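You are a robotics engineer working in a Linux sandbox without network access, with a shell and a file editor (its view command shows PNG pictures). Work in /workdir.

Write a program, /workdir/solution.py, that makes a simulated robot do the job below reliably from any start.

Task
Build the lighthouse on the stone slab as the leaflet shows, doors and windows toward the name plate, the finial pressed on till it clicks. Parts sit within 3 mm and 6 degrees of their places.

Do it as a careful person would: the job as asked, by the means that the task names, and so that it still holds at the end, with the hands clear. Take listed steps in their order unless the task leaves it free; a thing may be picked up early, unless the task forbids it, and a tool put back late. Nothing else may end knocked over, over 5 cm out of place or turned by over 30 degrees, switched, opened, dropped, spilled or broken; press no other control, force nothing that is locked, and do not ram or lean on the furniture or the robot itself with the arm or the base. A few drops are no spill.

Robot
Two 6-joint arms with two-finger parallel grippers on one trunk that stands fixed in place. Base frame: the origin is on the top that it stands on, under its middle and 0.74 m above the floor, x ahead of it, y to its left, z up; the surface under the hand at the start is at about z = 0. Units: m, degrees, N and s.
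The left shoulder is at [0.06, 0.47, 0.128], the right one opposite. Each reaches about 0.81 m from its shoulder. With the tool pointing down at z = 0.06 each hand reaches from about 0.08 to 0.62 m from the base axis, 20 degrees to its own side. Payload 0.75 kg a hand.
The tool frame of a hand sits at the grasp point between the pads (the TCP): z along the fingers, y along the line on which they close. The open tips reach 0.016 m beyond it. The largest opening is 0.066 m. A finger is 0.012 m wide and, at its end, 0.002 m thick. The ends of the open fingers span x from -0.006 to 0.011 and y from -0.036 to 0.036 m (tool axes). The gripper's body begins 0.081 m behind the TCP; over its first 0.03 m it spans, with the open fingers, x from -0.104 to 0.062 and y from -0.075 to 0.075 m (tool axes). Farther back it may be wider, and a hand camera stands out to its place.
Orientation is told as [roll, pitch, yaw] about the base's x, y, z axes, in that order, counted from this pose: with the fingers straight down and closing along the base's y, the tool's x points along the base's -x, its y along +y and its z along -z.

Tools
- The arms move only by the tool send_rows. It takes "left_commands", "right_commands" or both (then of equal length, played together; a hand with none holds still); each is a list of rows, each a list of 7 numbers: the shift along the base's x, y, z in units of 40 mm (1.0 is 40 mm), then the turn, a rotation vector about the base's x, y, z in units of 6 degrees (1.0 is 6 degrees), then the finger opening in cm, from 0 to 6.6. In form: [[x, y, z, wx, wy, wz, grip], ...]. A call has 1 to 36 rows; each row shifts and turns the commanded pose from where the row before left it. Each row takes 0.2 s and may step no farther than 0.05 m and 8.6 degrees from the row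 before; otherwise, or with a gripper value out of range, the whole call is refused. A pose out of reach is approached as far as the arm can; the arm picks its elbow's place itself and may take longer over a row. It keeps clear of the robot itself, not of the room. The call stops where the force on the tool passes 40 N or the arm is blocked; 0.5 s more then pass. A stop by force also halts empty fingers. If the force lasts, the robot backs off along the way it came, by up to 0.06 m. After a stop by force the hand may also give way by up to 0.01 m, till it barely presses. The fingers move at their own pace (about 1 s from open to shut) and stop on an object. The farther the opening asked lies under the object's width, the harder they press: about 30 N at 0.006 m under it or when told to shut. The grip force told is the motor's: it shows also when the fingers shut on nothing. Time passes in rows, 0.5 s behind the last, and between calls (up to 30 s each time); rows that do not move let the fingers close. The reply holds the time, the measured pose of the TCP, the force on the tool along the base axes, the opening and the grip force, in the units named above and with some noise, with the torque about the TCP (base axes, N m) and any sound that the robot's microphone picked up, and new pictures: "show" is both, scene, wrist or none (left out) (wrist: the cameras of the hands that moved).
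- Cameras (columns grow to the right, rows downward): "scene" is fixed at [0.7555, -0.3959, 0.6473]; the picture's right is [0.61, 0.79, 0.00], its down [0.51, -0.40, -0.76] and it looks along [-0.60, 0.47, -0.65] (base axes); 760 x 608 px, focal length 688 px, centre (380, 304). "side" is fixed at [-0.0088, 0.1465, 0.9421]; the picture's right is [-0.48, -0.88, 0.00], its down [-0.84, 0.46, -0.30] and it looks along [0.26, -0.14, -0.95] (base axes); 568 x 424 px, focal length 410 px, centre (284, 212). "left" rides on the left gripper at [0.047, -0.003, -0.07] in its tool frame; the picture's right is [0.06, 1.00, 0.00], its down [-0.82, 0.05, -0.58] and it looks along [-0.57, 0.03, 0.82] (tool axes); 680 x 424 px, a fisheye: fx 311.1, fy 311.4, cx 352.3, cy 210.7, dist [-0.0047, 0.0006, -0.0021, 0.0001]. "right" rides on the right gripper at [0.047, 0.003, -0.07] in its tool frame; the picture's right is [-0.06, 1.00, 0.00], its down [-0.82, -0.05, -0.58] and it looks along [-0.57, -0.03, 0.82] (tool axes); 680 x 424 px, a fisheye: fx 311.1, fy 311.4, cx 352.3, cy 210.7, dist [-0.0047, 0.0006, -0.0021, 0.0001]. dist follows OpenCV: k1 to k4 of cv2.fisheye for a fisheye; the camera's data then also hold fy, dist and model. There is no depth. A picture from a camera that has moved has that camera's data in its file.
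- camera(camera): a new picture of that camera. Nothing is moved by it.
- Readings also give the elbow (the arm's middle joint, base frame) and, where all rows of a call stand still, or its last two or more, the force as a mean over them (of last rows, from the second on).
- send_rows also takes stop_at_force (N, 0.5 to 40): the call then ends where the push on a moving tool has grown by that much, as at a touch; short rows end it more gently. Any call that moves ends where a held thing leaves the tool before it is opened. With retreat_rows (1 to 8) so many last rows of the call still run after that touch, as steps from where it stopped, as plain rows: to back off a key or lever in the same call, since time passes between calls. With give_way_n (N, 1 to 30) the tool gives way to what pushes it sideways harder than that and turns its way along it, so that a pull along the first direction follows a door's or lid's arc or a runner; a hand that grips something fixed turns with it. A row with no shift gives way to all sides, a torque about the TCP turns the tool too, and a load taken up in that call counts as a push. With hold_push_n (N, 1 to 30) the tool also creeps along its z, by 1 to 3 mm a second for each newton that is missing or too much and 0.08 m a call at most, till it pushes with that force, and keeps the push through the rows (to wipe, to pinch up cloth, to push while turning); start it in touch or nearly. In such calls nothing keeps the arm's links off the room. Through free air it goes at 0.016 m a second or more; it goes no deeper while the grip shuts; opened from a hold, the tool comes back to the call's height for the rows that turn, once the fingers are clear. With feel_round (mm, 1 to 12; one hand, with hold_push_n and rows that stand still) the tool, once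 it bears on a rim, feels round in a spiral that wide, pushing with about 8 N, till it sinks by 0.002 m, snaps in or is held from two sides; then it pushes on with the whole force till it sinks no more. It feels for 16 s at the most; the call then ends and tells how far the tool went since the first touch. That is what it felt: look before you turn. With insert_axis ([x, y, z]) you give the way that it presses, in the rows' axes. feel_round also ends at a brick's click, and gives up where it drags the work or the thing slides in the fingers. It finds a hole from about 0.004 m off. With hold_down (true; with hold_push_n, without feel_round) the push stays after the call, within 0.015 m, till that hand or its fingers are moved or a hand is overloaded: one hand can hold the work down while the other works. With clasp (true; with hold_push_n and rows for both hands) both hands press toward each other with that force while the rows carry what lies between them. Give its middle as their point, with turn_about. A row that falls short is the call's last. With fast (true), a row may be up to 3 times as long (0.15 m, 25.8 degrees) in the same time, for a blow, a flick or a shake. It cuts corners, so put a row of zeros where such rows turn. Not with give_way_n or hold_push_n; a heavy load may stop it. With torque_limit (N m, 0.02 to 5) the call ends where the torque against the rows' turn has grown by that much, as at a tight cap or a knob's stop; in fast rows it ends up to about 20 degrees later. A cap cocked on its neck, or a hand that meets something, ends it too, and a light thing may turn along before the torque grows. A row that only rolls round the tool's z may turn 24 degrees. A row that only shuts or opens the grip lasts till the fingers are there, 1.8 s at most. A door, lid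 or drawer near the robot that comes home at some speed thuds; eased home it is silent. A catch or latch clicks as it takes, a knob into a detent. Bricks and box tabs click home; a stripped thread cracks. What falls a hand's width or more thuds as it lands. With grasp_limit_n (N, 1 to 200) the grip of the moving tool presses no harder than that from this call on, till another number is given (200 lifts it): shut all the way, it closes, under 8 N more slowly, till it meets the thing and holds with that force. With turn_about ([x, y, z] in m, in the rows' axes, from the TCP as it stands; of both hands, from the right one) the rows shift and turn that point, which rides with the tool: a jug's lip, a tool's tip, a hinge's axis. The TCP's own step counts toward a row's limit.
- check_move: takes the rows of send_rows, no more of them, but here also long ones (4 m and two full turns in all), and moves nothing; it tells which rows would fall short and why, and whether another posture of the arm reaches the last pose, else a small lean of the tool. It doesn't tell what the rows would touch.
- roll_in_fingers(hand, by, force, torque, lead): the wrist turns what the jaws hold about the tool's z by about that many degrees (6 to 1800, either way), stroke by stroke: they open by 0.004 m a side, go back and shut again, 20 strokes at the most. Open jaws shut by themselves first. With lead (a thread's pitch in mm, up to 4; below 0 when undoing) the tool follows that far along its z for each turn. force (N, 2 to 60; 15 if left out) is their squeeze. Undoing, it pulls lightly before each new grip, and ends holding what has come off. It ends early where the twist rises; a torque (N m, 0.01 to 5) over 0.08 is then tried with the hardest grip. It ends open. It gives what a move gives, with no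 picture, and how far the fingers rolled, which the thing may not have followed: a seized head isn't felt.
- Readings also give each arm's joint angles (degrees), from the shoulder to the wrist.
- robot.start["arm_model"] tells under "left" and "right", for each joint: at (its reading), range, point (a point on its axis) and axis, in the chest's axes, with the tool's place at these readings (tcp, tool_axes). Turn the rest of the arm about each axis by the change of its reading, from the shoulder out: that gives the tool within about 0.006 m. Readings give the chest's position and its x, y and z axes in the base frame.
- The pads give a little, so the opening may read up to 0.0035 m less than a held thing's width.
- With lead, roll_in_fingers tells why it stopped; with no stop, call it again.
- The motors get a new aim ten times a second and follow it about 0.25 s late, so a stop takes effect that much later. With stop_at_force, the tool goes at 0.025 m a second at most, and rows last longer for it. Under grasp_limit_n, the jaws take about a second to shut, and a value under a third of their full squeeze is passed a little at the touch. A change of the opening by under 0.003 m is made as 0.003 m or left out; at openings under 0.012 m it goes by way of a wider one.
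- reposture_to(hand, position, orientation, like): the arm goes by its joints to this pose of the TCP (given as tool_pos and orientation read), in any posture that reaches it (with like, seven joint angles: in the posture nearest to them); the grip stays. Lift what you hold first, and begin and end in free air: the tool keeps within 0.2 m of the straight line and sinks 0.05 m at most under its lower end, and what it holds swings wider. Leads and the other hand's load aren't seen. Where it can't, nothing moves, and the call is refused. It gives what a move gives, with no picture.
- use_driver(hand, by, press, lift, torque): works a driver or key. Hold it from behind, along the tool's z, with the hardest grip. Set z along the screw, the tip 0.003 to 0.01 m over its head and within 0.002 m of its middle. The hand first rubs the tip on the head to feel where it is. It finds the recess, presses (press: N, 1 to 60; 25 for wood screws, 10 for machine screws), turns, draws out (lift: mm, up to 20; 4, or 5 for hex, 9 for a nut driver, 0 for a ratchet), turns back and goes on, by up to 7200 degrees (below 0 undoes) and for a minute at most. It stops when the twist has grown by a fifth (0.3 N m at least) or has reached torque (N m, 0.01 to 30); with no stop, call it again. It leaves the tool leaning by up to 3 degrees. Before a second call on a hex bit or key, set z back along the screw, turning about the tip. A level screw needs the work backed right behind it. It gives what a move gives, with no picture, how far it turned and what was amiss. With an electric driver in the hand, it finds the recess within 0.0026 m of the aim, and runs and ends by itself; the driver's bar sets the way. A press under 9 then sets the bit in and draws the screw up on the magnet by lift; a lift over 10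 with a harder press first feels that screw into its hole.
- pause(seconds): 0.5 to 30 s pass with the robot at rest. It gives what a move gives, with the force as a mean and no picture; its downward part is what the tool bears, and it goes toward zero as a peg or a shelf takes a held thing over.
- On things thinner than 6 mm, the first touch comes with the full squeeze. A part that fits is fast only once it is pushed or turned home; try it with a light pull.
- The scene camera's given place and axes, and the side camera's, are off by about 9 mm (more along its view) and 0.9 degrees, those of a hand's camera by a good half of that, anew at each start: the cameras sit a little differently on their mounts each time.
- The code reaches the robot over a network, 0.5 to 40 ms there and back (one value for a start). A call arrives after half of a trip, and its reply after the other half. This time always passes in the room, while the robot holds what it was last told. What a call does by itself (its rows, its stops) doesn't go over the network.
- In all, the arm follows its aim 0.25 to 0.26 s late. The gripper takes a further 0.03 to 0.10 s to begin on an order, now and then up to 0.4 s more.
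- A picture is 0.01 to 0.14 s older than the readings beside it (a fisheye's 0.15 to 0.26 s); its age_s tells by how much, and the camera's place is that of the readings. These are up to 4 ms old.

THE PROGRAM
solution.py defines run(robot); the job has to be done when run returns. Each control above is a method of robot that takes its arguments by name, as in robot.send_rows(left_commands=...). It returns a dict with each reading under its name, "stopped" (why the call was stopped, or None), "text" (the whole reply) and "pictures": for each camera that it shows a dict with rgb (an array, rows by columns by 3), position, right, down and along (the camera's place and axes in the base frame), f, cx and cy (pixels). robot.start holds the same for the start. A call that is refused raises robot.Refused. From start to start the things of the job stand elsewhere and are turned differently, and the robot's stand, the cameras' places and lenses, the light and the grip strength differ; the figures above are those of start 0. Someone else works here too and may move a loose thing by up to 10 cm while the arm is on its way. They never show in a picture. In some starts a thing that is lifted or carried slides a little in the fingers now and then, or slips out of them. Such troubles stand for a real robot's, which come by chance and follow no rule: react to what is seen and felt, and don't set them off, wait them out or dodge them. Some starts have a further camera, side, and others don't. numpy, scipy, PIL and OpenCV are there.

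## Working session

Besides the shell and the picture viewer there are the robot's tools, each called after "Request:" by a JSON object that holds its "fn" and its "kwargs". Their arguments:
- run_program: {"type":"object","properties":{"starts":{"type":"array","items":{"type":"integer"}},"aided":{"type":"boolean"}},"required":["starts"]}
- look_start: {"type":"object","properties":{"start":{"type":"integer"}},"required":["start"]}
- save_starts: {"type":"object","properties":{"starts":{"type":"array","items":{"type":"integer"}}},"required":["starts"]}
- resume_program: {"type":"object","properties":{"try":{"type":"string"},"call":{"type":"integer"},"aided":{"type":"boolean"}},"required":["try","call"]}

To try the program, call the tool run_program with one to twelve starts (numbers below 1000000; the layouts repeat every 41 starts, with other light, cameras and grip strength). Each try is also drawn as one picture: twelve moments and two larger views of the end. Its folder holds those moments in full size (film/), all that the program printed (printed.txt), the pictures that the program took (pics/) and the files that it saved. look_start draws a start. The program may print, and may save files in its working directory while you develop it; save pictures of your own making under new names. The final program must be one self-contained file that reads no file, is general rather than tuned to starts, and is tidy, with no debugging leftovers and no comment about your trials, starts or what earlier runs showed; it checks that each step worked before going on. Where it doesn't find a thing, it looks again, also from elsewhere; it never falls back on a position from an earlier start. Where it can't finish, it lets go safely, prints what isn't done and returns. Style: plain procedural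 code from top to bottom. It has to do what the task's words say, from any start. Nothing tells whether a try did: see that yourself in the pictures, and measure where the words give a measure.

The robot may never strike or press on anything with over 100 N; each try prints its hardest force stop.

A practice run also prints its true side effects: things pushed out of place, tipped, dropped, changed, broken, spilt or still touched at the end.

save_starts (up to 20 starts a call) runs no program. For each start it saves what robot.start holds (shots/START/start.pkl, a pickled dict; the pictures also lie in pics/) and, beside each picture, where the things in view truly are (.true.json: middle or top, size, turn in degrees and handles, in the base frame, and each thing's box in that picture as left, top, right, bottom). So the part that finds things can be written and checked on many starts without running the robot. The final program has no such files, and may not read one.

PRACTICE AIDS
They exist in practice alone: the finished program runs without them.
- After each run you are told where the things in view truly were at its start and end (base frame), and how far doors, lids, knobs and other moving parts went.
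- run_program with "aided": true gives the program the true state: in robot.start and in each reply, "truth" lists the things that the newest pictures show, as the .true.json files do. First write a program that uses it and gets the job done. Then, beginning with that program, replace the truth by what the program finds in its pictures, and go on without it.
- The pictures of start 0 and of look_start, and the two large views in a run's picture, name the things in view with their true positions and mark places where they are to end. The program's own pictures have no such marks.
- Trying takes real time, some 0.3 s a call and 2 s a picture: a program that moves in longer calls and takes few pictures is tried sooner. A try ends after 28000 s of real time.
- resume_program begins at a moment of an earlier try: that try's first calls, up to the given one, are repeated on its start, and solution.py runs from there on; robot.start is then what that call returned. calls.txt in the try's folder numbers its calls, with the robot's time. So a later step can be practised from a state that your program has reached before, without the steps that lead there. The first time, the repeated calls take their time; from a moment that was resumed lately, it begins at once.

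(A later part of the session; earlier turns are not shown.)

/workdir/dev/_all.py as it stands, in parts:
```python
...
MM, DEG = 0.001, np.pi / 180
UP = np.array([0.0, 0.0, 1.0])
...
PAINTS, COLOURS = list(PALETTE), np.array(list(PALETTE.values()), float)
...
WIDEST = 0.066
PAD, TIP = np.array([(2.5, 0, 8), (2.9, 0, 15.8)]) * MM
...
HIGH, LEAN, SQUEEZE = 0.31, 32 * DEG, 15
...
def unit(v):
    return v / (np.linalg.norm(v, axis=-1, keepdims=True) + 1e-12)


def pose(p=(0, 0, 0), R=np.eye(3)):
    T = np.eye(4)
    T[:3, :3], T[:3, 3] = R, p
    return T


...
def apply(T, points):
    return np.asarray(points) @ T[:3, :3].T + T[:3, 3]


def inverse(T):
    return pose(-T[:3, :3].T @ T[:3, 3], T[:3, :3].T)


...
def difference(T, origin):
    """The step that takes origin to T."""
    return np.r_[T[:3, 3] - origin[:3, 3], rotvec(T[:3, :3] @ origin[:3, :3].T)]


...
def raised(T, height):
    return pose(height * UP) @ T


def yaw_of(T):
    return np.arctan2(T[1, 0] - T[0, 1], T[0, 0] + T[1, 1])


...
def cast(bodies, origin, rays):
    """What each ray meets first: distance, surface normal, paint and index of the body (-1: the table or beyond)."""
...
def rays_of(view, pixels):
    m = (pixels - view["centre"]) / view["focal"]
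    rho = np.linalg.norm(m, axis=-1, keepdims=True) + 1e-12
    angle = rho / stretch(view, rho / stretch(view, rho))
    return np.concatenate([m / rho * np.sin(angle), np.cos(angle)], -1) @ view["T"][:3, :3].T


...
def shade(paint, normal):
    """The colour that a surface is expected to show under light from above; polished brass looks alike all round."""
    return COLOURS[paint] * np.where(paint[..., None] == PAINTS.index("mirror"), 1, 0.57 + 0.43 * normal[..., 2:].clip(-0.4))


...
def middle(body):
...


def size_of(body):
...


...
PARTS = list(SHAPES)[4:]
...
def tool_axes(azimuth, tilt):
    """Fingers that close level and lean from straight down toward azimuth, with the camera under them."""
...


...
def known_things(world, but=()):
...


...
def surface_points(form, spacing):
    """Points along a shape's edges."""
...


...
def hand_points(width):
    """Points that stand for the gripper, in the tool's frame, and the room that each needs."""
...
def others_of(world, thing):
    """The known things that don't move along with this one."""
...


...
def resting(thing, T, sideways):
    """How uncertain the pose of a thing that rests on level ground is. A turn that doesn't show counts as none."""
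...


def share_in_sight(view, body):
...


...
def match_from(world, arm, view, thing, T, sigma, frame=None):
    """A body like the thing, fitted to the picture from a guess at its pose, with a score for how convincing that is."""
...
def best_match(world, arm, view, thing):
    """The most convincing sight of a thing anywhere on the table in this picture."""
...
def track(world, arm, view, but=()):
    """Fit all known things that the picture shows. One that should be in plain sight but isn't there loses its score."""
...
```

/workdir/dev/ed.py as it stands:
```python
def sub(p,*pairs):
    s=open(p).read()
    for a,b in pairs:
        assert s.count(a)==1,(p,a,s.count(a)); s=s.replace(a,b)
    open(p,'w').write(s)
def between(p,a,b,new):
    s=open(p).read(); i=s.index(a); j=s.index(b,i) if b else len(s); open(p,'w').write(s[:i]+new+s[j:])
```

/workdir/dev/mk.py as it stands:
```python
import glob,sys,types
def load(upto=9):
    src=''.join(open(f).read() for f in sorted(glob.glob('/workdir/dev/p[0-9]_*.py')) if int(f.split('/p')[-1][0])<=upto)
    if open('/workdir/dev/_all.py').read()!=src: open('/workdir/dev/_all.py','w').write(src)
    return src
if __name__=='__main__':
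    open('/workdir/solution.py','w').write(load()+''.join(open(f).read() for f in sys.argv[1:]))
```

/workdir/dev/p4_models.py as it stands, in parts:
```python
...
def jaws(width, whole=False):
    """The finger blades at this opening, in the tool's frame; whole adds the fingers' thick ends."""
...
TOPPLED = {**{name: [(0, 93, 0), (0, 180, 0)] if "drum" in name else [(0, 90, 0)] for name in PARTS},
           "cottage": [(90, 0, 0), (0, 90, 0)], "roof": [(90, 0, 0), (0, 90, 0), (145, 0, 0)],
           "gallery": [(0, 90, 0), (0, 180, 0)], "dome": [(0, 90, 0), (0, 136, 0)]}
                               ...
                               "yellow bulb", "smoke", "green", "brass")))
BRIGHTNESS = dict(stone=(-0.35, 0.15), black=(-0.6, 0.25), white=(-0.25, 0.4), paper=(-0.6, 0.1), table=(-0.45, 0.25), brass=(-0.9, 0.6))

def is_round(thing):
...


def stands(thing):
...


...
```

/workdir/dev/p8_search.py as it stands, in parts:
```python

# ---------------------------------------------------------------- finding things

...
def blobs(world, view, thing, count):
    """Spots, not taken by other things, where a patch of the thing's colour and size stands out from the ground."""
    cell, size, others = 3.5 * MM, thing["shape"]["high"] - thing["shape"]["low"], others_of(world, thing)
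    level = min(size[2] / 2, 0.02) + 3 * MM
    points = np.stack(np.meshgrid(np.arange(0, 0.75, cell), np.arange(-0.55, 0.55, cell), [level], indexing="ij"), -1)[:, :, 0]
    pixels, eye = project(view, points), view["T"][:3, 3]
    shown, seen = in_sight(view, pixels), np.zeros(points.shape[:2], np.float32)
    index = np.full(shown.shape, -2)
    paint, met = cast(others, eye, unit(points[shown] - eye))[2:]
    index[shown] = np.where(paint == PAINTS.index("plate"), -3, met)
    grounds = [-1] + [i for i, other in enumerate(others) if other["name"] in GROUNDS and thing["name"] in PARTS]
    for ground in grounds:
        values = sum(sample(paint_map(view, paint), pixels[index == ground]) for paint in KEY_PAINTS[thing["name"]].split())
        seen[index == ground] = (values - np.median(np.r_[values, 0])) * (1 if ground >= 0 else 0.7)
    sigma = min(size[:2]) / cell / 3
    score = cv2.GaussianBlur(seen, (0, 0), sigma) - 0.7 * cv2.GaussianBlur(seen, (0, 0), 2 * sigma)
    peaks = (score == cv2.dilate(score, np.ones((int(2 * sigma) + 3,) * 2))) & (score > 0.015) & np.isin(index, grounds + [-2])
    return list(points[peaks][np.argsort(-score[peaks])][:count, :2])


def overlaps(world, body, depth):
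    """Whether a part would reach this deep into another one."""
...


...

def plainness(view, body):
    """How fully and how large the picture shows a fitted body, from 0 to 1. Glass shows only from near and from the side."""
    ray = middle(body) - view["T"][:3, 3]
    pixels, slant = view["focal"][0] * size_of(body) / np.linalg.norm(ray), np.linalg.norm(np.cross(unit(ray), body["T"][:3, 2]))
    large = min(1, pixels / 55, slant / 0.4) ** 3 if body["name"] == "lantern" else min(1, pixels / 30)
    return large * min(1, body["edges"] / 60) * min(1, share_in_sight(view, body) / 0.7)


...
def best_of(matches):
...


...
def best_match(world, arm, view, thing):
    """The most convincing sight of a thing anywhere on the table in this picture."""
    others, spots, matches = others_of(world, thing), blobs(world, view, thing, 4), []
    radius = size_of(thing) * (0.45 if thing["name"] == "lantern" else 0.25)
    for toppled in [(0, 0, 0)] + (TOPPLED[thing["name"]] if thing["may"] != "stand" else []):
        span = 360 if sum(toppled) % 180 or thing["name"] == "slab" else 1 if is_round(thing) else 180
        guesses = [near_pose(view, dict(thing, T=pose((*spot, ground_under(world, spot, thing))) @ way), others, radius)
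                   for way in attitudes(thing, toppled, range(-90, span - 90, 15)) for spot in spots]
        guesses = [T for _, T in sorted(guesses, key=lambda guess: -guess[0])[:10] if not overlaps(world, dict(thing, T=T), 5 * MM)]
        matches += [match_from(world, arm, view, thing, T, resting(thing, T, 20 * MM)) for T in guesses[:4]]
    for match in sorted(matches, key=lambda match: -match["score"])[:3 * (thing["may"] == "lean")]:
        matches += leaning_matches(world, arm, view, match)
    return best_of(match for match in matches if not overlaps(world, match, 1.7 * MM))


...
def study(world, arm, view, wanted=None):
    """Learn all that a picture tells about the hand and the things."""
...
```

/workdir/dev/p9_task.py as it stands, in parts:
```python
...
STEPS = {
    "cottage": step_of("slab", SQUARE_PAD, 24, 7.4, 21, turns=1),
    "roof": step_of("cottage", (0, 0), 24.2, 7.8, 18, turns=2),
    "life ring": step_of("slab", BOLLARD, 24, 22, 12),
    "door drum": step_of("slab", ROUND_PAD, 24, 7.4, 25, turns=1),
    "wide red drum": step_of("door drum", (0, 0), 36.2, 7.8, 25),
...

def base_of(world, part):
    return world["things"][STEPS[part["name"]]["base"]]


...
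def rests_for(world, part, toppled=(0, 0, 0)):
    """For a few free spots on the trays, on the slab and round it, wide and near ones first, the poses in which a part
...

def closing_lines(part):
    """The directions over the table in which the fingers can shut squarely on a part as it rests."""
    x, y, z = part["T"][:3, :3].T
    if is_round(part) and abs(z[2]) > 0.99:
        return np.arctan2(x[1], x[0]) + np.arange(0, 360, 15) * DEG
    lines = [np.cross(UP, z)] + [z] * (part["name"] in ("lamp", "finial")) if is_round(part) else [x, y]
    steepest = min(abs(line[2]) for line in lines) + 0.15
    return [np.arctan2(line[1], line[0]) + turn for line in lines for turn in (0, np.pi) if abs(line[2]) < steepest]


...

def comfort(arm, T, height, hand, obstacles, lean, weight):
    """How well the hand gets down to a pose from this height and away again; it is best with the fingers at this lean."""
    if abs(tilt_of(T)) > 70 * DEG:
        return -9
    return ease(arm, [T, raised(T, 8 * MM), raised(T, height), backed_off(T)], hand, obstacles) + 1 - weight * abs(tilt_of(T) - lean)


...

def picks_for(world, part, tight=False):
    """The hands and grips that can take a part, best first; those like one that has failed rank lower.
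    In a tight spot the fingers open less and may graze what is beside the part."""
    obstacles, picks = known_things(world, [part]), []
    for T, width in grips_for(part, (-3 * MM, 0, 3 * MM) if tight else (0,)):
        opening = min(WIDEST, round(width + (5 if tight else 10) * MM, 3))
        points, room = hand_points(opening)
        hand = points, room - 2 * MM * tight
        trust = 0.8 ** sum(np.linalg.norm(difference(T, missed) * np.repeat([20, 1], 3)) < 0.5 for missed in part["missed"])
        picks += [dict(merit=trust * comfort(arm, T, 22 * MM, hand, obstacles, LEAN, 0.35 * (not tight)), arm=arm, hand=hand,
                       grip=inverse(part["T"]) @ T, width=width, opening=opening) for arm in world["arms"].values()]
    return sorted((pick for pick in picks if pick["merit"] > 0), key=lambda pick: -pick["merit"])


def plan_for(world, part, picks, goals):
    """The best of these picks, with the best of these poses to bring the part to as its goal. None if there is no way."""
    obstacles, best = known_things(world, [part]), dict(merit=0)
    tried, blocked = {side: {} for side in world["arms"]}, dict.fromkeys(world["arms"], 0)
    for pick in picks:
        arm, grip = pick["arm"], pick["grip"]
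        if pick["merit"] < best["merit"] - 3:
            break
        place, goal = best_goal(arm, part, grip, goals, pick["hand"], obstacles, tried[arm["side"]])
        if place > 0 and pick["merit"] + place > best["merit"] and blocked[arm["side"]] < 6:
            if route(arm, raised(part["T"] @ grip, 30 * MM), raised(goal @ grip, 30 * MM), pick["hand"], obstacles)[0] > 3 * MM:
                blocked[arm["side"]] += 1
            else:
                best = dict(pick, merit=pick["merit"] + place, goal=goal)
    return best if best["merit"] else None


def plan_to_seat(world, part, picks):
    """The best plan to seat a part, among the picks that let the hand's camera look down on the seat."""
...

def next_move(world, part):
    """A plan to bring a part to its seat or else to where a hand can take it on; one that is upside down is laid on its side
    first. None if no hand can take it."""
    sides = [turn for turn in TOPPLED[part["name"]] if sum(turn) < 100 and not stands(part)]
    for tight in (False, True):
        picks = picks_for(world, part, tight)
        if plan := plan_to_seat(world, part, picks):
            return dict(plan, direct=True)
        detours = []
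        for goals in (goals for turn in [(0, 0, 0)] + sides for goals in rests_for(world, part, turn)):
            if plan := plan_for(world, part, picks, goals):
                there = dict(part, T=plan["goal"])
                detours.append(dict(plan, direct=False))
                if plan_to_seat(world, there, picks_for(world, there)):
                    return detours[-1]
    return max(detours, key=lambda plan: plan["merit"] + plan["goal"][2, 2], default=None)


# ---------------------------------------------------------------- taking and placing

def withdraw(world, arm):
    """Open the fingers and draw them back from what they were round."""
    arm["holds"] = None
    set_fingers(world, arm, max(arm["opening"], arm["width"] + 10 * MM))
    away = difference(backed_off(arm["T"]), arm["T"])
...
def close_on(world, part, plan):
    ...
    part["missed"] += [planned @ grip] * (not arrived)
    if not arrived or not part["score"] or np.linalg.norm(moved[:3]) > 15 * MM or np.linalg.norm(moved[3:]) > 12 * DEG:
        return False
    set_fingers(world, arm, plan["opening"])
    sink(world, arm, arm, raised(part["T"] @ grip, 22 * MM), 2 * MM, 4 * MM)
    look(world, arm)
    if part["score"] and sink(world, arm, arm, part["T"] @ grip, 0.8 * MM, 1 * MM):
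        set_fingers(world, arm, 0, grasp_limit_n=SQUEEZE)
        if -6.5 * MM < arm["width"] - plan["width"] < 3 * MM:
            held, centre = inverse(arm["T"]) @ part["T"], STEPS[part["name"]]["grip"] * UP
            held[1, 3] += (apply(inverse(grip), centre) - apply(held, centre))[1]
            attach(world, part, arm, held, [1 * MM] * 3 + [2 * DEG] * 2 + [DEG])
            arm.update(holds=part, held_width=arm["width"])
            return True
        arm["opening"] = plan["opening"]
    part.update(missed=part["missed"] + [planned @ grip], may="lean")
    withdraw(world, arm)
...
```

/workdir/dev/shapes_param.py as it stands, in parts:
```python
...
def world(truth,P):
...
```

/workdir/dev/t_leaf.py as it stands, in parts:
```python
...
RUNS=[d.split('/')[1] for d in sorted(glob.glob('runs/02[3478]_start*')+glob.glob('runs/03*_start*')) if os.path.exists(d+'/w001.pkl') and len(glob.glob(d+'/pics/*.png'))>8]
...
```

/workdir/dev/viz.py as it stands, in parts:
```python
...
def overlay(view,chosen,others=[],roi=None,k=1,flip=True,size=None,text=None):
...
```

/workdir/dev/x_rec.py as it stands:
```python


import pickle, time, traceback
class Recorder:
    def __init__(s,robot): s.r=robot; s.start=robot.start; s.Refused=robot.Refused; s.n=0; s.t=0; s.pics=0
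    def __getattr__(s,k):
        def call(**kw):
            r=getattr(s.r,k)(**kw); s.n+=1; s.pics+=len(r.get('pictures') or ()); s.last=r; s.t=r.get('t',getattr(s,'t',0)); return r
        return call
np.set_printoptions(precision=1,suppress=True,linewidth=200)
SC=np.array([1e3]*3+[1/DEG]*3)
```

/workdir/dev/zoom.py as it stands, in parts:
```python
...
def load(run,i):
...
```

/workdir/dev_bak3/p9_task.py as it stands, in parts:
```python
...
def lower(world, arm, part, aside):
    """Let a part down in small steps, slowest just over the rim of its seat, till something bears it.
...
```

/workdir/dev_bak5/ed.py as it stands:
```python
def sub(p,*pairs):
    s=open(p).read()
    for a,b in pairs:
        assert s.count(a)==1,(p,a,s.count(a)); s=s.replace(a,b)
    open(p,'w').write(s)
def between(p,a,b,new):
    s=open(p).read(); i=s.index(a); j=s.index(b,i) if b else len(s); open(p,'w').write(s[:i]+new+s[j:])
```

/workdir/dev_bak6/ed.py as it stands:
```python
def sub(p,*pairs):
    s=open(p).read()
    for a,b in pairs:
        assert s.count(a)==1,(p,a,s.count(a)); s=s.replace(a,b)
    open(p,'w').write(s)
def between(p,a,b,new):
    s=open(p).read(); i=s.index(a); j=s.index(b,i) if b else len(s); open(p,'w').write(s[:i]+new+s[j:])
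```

View /workdir/v/a.jpg

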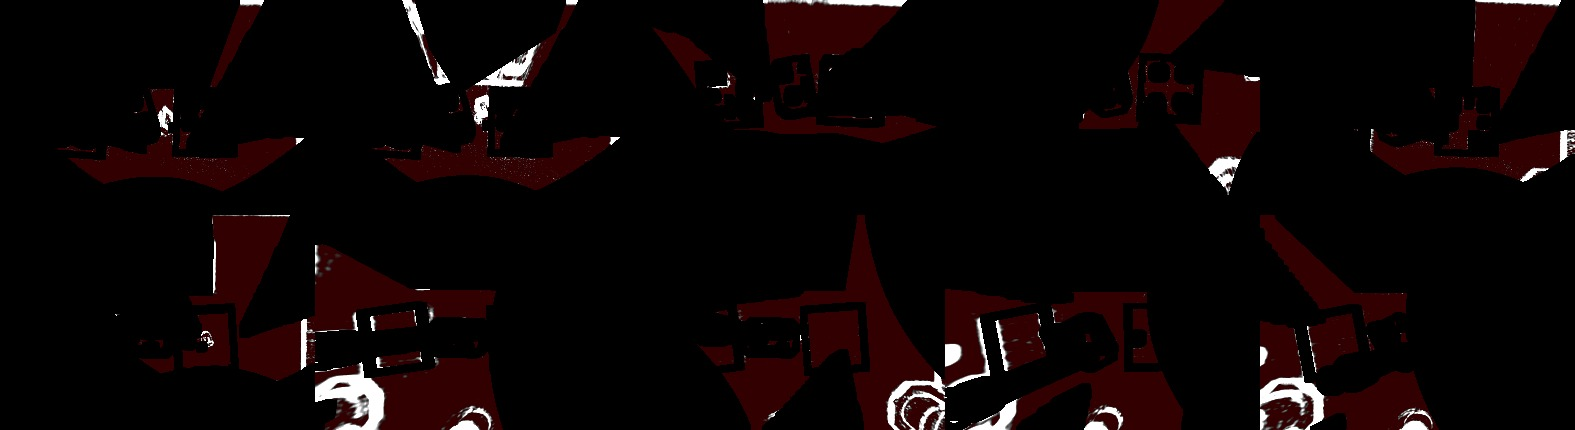

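```bash
cd /workdir/dev && export OMP_NUM_THREADS=1 && python3 - <<'E'
from ed import *
sub('p4_models.py',("white=(-0.25, 0.4)","white=(-0.7, 0.4)"))
sub('p8_search.py',('''    """Spots, not taken by other things, where a patch of the thing's colour and size stands out from the ground."""''',
'''    """Spots, not taken by other things, where a patch of the thing's colour and size stands out from the ground.
    Those far from where it was last seen rank lower."""'''),
('''    return list(points[peaks][np.argsort(-score[peaks])][:count, :2])
''','''    score = score / (1 + (np.linalg.norm((points - thing["T"][:3, 3])[..., :2], axis=-1) / 0.2) ** 2 * thing["T"][:3, 3].any())
    return list(points[peaks][np.argsort(-score[peaks])][:count, :2])
'''),
('''def plainness(view, body):''','''def share_unhidden(view, body, others):
    eye = view["T"][:3, 3]
    rays = apply(body["T"], surface_points(body["shape"], size_of(body) / 5)) - eye
    return (cast(others, eye, unit(rays))[0] > np.linalg.norm(rays, axis=1) - 15 * MM).mean()


def plainness(view, body):'''),
('''    radius = size_of(thing) * (0.45 if thing["name"] == "lantern" else 0.25)
    for toppled in [(0, 0, 0)] + (TOPPLED[thing["name"]] if thing["may"] != "stand" else []):
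''','''    radius = size_of(thing) * (0.45 if thing["name"] == "lantern" else 0.35 if thing["may"] == "lean" else 0.25)
    halfway = [(0, 45, 0) if is_round(thing) else (45, 0, 0)] * (thing["may"] == "lean")
    for toppled in [(0, 0, 0)] + (TOPPLED[thing["name"]] + halfway if thing["may"] != "stand" else []):
'''),
('''    return best_of(match for match in matches if not overlaps(world, match, 1.7 * MM))
''','''    return best_of(match for match in matches if share_unhidden(view, match, others) > 0.5 and not overlaps(world, match, 1.7 * MM))
'''))
between('p9_task.py','def closing_lines','def comfort','''def closing_lines(part, rough):
    """The directions over the table in which the fingers can shut on a part as it rests: squarely, or else roughly."""
    x, y, z = part["T"][:3, :3].T
    if is_round(part) and abs(z[2]) > 0.99:
        return np.arctan2(x[1], x[0]) + np.arange(0, 360, 15) * DEG
    lines = [np.cross(UP, z)] + [z] * (part["name"] in ("lamp", "finial")) if is_round(part) else [x, y]
    steepest = min(abs(line[2]) for line in lines) + 0.15
    square = [np.arctan2(line[1], line[0]) + turn for line in lines for turn in (0, np.pi) if abs(line[2]) < steepest]
    return square[0] + np.arange(0, 360, 15) * DEG if rough else square


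def grips_for(part, manner):
    """Ways to take a part as it rests, with the fingertips off the ground: the tool's pose and the width between the pads."""
    points, tips = apply(part["T"], surface_points(part["shape"], 3 * MM)), surface_points(jaws(0), 2 * MM)
    centre = middle(part) if manner["rough"] else apply(part["T"], STEPS[part["name"]]["grip"] * UP)
    for tilt in range(-30, 46, 15) if manner["rough"] else range(0, 51, 10) if stands(part) else range(-45, 51, 5):
        for line in closing_lines(part, manner["rough"]):
            axes = tool_axes(line + 90 * DEG, tilt * DEG)
            across = (points - centre) @ axes[:, 1]
            for aside, back in manner["shifts"] if np.ptp(across) < WIDEST - 4 * MM else ():
                T = pose(centre + axes @ ([aside * MM, (across.max() + across.min()) / 2, -back * MM] - PAD), axes)
                yield raised(T, max(0, points[:, 2].min() + 2 * MM - apply(T, tips)[:, 2].min())), np.ptp(across)


''')
between('p9_task.py','def picks_for','def plan_for','''def picks_for(world, part, manner):
    """The hands and grips that can take a part in this manner, best first; those like one that has failed rank lower."""
    obstacles, picks = known_things(world, [part]), []
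    for T, width in grips_for(part, manner):
        opening = min(WIDEST, round(width + manner["play"], 3))
        points, room = hand_points(opening)
        hand = points, room - manner["graze"]
        trust = 0.8 ** sum(np.linalg.norm(difference(T, missed) * np.repeat([20, 1], 3)) < 0.5 for missed in part["missed"])
        trust *= 1 - 0.9 * width / size_of(part) * manner["rough"]
        picks += [dict(merit=trust * comfort(arm, T, 22 * MM, hand, obstacles, LEAN, 0.35 * (not manner["graze"])), arm=arm, hand=hand,
                       grip=inverse(part["T"]) @ T, width=width, opening=opening) for arm in world["arms"].values()]
    return sorted((pick for pick in picks if pick["merit"] > 0), key=lambda pick: -pick["merit"])


''')
between('p9_task.py','''    for tight in (False, True):''','# ------','''    detours = []
    for manner in MANNERS:
        picks = picks_for(world, part, manner)
        if not manner["rough"] and (plan := plan_to_seat(world, part, picks)):
            return dict(plan, direct=True)
        for goals in (goals for turn in [(0, 0, 0)] + sides for goals in rests_for(world, part, turn) if picks):
            if plan := plan_for(world, part, picks, goals):
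                there = dict(part, T=plan["goal"])
                detours.append(dict(plan, direct=False))
                if plan_to_seat(world, there, picks_for(world, there, MANNERS[0])):
                    return detours[-1]
        if detours and manner["graze"]:
            return max(detours, key=lambda plan: plan["merit"] + plan["goal"][2, 2])


''')
sub('p9_task.py',('''

def base_of(''','''# Manners of taking a part, for ever tighter spots: how much wider than it the fingers open, how far they may graze what is beside
# it, the pads' shifts (mm) along their width and back from it, and whether they may meet it askew.
MANNERS = (dict(play=10 * MM, graze=0, shifts=[(0, 0)], rough=False),
           dict(play=5 * MM, graze=2 * MM, shifts=[(-3, 0), (0, 0), (3, 0)], rough=False),
           dict(play=4 * MM, graze=3 * MM, shifts=[(-4, 2), (4, 2), (0, 7)], rough=True))


def base_of('''),
('''if -6.5 * MM < arm["width"] - plan["width"] < 3 * MM:''','''if (plan["width"] - 6.5 * MM if plan["direct"] else 0.55 * plan["width"]) < arm["width"] < plan["width"] + 3 * MM:'''))
E
sed -i 's/picks_for(w,p)/picks_for(w,p,MANNERS[0])/' t_*.py; python3 - <<'E'
from zoom import *
import time
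for r,i,n in (('031_start101',12,'cottage'),('031_start101',13,'cottage'),('031_start101',15,'cottage'),('030_start101',16,'cottage'),('031_start7023',16,'cottage'),('031_start12903',31,'life ring'),('031_start11329',137,'dome')):
    w,arm,v=load(r,i); p=w['things'][n]; t0=time.time(); study(w,arm,v); t1=time.time(); print(r,i,n,p['known'],round(p['score'],2),middle(p)*1e3,round(np.degrees(np.arccos(p['T'][2,2]))),round(t1-t0),end=' ')
    if p['known']:
        m=next_move(w,p); print(m and (m['arm']['side'],m['direct'],round(m['merit'],1),round(m['width']*1e3),round(m['opening']*1e3),m['goal'][:3,3]*1e3,round(m['goal'][2,2],1)),round(time.time()-t1),end='')
    print()
E
```

```text
031_start101 12 cottage True 0.45 [314.8 -26.7  24.7] 37 42 ('left', True, np.float64(5.3), 57, 66, array([310.8,  42.3,  24.6]), np.float64(1.0)) 1
031_start101 13 cottage False 0 [292.9 -29.4  92.4] 6 24 
031_start101 15 cottage True 0.4 [ 477.  -137.    24.4] 50 23 ('right', True, np.float64(5.6), 56, 66, array([311.2,  42.1,  24.5]), np.float64(1.0)) 1
030_start101 16 cottage True 0.55 [361.8 -39.8  16. ] 0 33 ('right', True, np.float64(5.8), 56, 66, array([311.4,  41.9,  24.5]), np.float64(1.0)) 0
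031_start7023 16 cottage True 0.46 [412.  -67.9  48.9] 47 19 ('left', False, np.float64(4.3), 56, 66, array([557.1,  56.7,  20.2]), np.float64(0.0)) 13
031_start12903 31 life ring True 0.67 [ 301.5 -109.3   19.4] 91 9 ('right', False, np.float64(5.2), 10, 14, array([338.7,   4.6,  38.5]), np.float64(0.0)) 32
031_start11329 137 dome True 0.36 [320.6 -59.9  19.3] 96 8 ('right', False, np.float64(4.6), 34, 38, array([ 354.8, -148.4,   25.9]), np.float64(0.0)) 16
```

```bash
cd /workdir/dev && export OMP_NUM_THREADS=1 && python3 - <<'E'
from ed import *
between('p8_search.py','def share_unhidden','def plainness','''def own_share(view, match, others):
    """The share of a match's found edges that neither the edges of other things nor the leaflet's print account for."""
    edges = match["matches"]
    sides = [cast(others, view["T"][:3, 3], rays_of(view, edges["found"] + offset * edges["normal"])) for offset in (-2.5, 2.5)]
    step = np.linalg.norm(np.subtract(*[shade(paint, facing) for _, facing, paint, _ in sides]), axis=1)
    return edges["merit"][(step < 15) & (sides[0][2] != PAINTS.index("paper"))].sum() / (edges["merit"].sum() + 1e-6)


''')
sub('p8_search.py',('''    return best_of(match for match in matches if share_unhidden(view, match, others) > 0.5 and not overlaps(world, match, 1.7 * MM))
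''','''    return best_of(match for match in matches if not overlaps(world, match, 1.7 * MM))
'''))
E
cat > t_own.py <<'E'
from t_leaf import *
import _all
def cands(w,arm,v,p):
    L=[]; bo=_all.best_of
    def spy(ms): L[:]=list(ms); return bo(L)
    _all.best_of=spy; best_match(w,arm,v,p); _all.best_of=bo
    return sorted(L,key=lambda m:-m['score'])
if sys.argv[1]=='a':
  for r,i,n,t in (('031_start101',12,'cottage',(313,-23)),('031_start101',13,'cottage',(313,-23)),('031_start101',15,'cottage',(313,-23)),('031_start101',19,'cottage',(313,-23)),('031_start7023',16,'cottage',(441,128)),('031_start12903',31,'life ring',(300,-110)),('031_start11329',137,'dome',(320,-60)),('030_start9015',209,'finial',(323,-44)),('030_start9015',210,'finial',(323,-44)),('030_start9015',212,'finial',(323,-44))):
    w,arm,v=load(r,i); p=w['things'][n]; p['known']=False; track(w,arm,v); L=cands(w,arm,v,p); out=f'{r} {i} {n}'
    for good in (1,0):
        out+=' |'
        for m in [m for m in L if (np.linalg.norm(middle(m)[:2]*1e3-t)<9)==good][:2]: out+=f" {m['score']:.2f}/{own_share(v,m,others_of(w,p)):.2f}"
    print(out,flush=True)
else:
  R={}
  for r in RUNS[::3]:
    w9=load(r,6)[0]
    for i in (2,3):
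        w,arm,v=load(r,i); study(w,arm,v)
        for n in PARTS:
            p=w['things'][n]
            if p['known'] and share_in_sight(v,p)>.7:
                m=match_from(w,arm,v,p,p['T'],resting(p,p['T'],3*MM))
                if m['score']>.3: R.setdefault(n,[]).append(own_share(v,m,others_of(w,p)))
  for n,l in R.items(): print(n,np.sort(l)[:4]*100,round(np.median(l),2))
E
python3 t_own.py a & python3 t_own.py b > /tmp/b.txt; wait; cat /tmp/b.txt
```

```text
031_start101 12 cottage | 0.45/0.95 0.38/0.96 | 0.41/0.99 0.40/0.99
031_start101 13 cottage | | 0.29/0.15 0.27/0.02
031_start101 15 cottage | | 0.40/0.99 0.34/0.98
031_start101 19 cottage | | 0.56/1.00 0.55/1.00
031_start7023 16 cottage | | 0.46/0.01 0.44/0.02
031_start12903 31 life ring | 0.67/0.82 0.65/0.84 | 0.32/0.00 0.06/0.14
031_start11329 137 dome | 0.36/0.83 0.35/0.83 | 0.30/0.83 0.28/0.83
030_start9015 209 finial | 0.27/0.86 0.26/0.88 | 0.06/0.01 0.05/0.08
030_start9015 210 finial | | 0.28/0.01 0.28/0.08
030_start9015 212 finial | 0.29/0.78 0.26/0.79 | 0.20/0.10 0.20/0.09Traceback (most recent call last):
  File "/workdir/dev/t_own.py", line 1, in <module>
    from t_leaf import *
  File "/workdir/dev/t_leaf.py", line 1, in <module>
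    from zoom import *
  File "/workdir/dev/zoom.py", line 1, in <module>
    from viz import *
  File "/workdir/dev/viz.py", line 5, in <module>
    np.set_printoptions(precision=1,suppress=True,linewidth=200)
    ^^
NameError: name 'np' is not defined
```

```bash
cd /workdir/dev && export OMP_NUM_THREADS=1 && python3 - <<'E'
from ed import *
between('p8_search.py','def own_share','def plainness','''def own_share(view, match, others):
    """The share of a match's found edges that neither the edges of other things nor the leaflet's print account for."""
    edges = match["matches"]
    pixels = edges["found"] + np.array([-2.5, 2.5, -14, 14])[:, None, None] * edges["normal"]
    _, facing, paint, _ = cast(others, view["T"][:3, 3], rays_of(view, pixels.reshape(-1, 2)))
    colour = shade(paint, facing).reshape(4, -1, 3)
    own = (np.linalg.norm(colour[0] - colour[1], axis=1) < 15) & (paint.reshape(4, -1) != PAINTS.index("paper")).all(0)
    return edges["merit"][own].sum() / (edges["merit"].sum() + 1e-6)


''')
E
python3 -c "import viz"; python3 t_own.py a & python3 t_own.py b > /tmp/b.txt; wait; cat /tmp/b.txt
```

```text
031_start101 12 cottage | 0.45/0.95 0.38/0.96 | 0.41/0.99 0.40/0.99
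031_start101 13 cottage | | 0.29/0.15 0.27/0.02
031_start101 15 cottage | | 0.40/0.99 0.34/0.97
031_start101 19 cottage | | 0.56/0.00 0.55/0.00
031_start7023 16 cottage | | 0.46/0.01 0.44/0.02
031_start12903 31 life ring | 0.67/0.82 0.65/0.84 | 0.32/0.00 0.06/0.14
031_start11329 137 dome | 0.36/0.83 0.35/0.83 | 0.30/0.83 0.28/0.83
030_start9015 209 finial | 0.27/0.86 0.26/0.88 | 0.06/0.01 0.05/0.08
030_start9015 210 finial | | 0.28/0.01 0.28/0.08
030_start9015 212 finial | 0.29/0.78 0.26/0.79 | 0.20/0.10 0.20/0.09
door drum [81.3 82.4 82.4 83.4] 0.84
wide red drum [ 77.2 100.  100.  100. ] 1.0
window drum [ 76.6 100.  100.  100. ] 1.0
narrow red drum [84.5 86.2 88.1 89.4] 0.9
cottage [ 71.8 100.  100.  100. ] 1.0
roof [ 83.1 100.  100.  100. ] 1.0
life ring [100. 100. 100. 100.] 1.0
gallery [78.5 86.4 87.4 87.5] 0.88
lamp [69.4 84.7 86.  88.7] 0.89
lantern [83.2 83.6 83.6 85.1] 0.85
dome [100. 100. 100. 100.] 1.0
finial [ 85.5  92.8 100.  100. ] 1.0
```

```bash
cd /workdir/dev && export OMP_NUM_THREADS=1 && python3 - <<'E'
from ed import *
sub('p8_search.py',('''    return best_of(match for match in matches if not overlaps(world, match, 1.7 * MM))
''','''    return best_of(match for match in matches if own_share(view, match, others) > 0.5 and not overlaps(world, match, 1.7 * MM))
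'''))
E
python3 - <<'E'
from zoom import *
w,arm,v=load('031_start101',15); study(w,arm,v); print(w['things']['leaflet']['T'][:3,3]*1e3,yaw_of(w['things']['leaflet']['T'])/DEG,arm['T'][:3,3]*1e3)
cv2.imwrite('/workdir/v/a.jpg',overlay(v,known_things(w),k=1.6))
E
```

```text
[575.1  25.4   0. ] -90.90430910362035 [ 602.6 -300.8  126.2]
```

View /workdir/v/a.jpg

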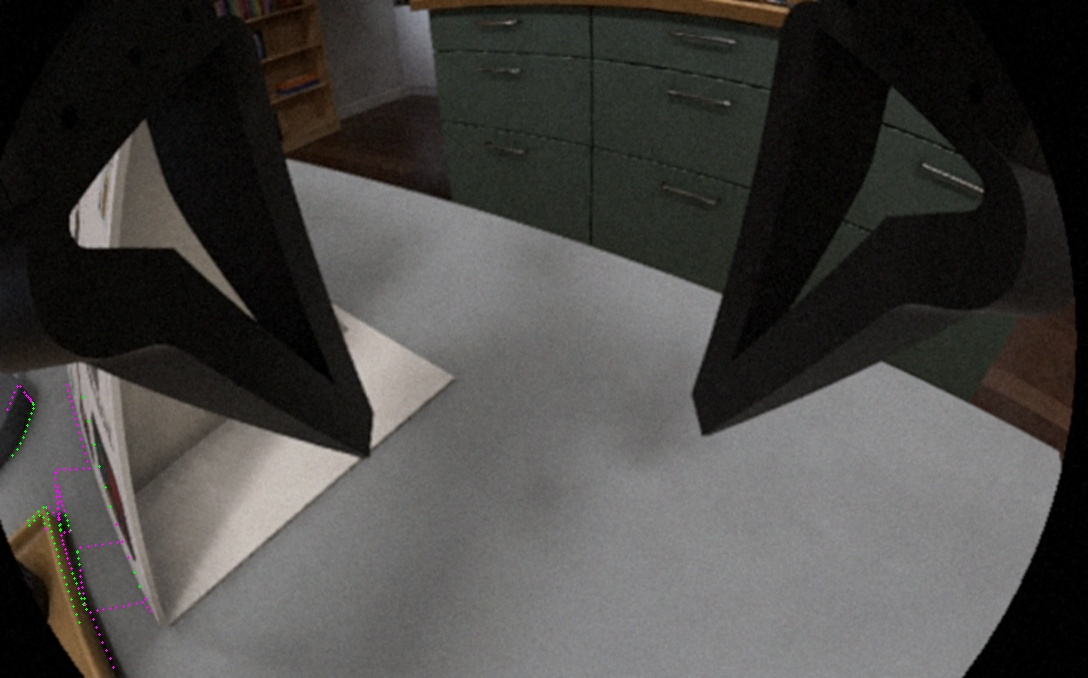

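```bash
cd /workdir && cp -r dev dev_bak7 && wc -l dev/p*.py && python3 dev/mk.py dev/x_rec.py dev/x_dbg.py && wc -l solution.py && cat dev/sm.sh dev/sd.sh
```

```text
   32 dev/p1_head.py
  251 dev/p2_vision.py
  135 dev/p3_fit.py
   94 dev/p4_models.py
   84 dev/p5_arm.py
  128 dev/p6_world.py
  215 dev/p7_motion.py
  366 dev/p8_search.py
  425 dev/p9_task.py
   10 dev/plot.py
   26 dev/probe_base.py
 1766 total
1847 solution.py
#!/bin/bash
for d in /workdir/runs/$1*; do echo "== ${d##*/} $(grep -c '^  V' $d/log.txt) views; $(head -1 $d/printed.txt | cut -c1-100)"; awk '/^  V[0-9]/{v=$1} /LOST|!!|=> False|Traceback|Error|detour|adopt.*tilt[1-9][0-9]/{ if ($0 ~ /heard: snap/) next; s=$0; if (s ~ /LOST/) sub(/.*\[.LOST/,"LOST",s); gsub(/  +/," ",s); print v, s}' $d/log.txt | cut -c1-${2:-130} | head -${3:-14}; done
#!/bin/bash
for d in /workdir/runs/$1*; do echo "== ${d##*/}"; grep -v '^      s' $d/log.txt | awk '/^  V[0-9]/{v=$1} {print v,$0}' | grep -v 'travel.*True\|look_at\|  V[0-9].*[^]] [0-9.]*s$' | sed 's/  */ /g; s/V[0-9]* [lr] t.*\[.LOST/LOST/; s/ q\[.*//; s/ w[0-9]* open[0-9]*//; s/\.[0-9]\([] ]\)/\1/g' | sed -n '/SURVEY/,$p' | grep -v 'next_move.*tilt\|carry\|see_on_seat\|close_on.*True\|DROPPED\|travel\|fit_in.*False w0\|fit_in.*True\|set_down\|heard: [ts][hn]\|PLAN.*pick \([0-9]*\) place \1 to[^d]*$' | cut -c1-${2:-110} | head -${3:-60}; done
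```

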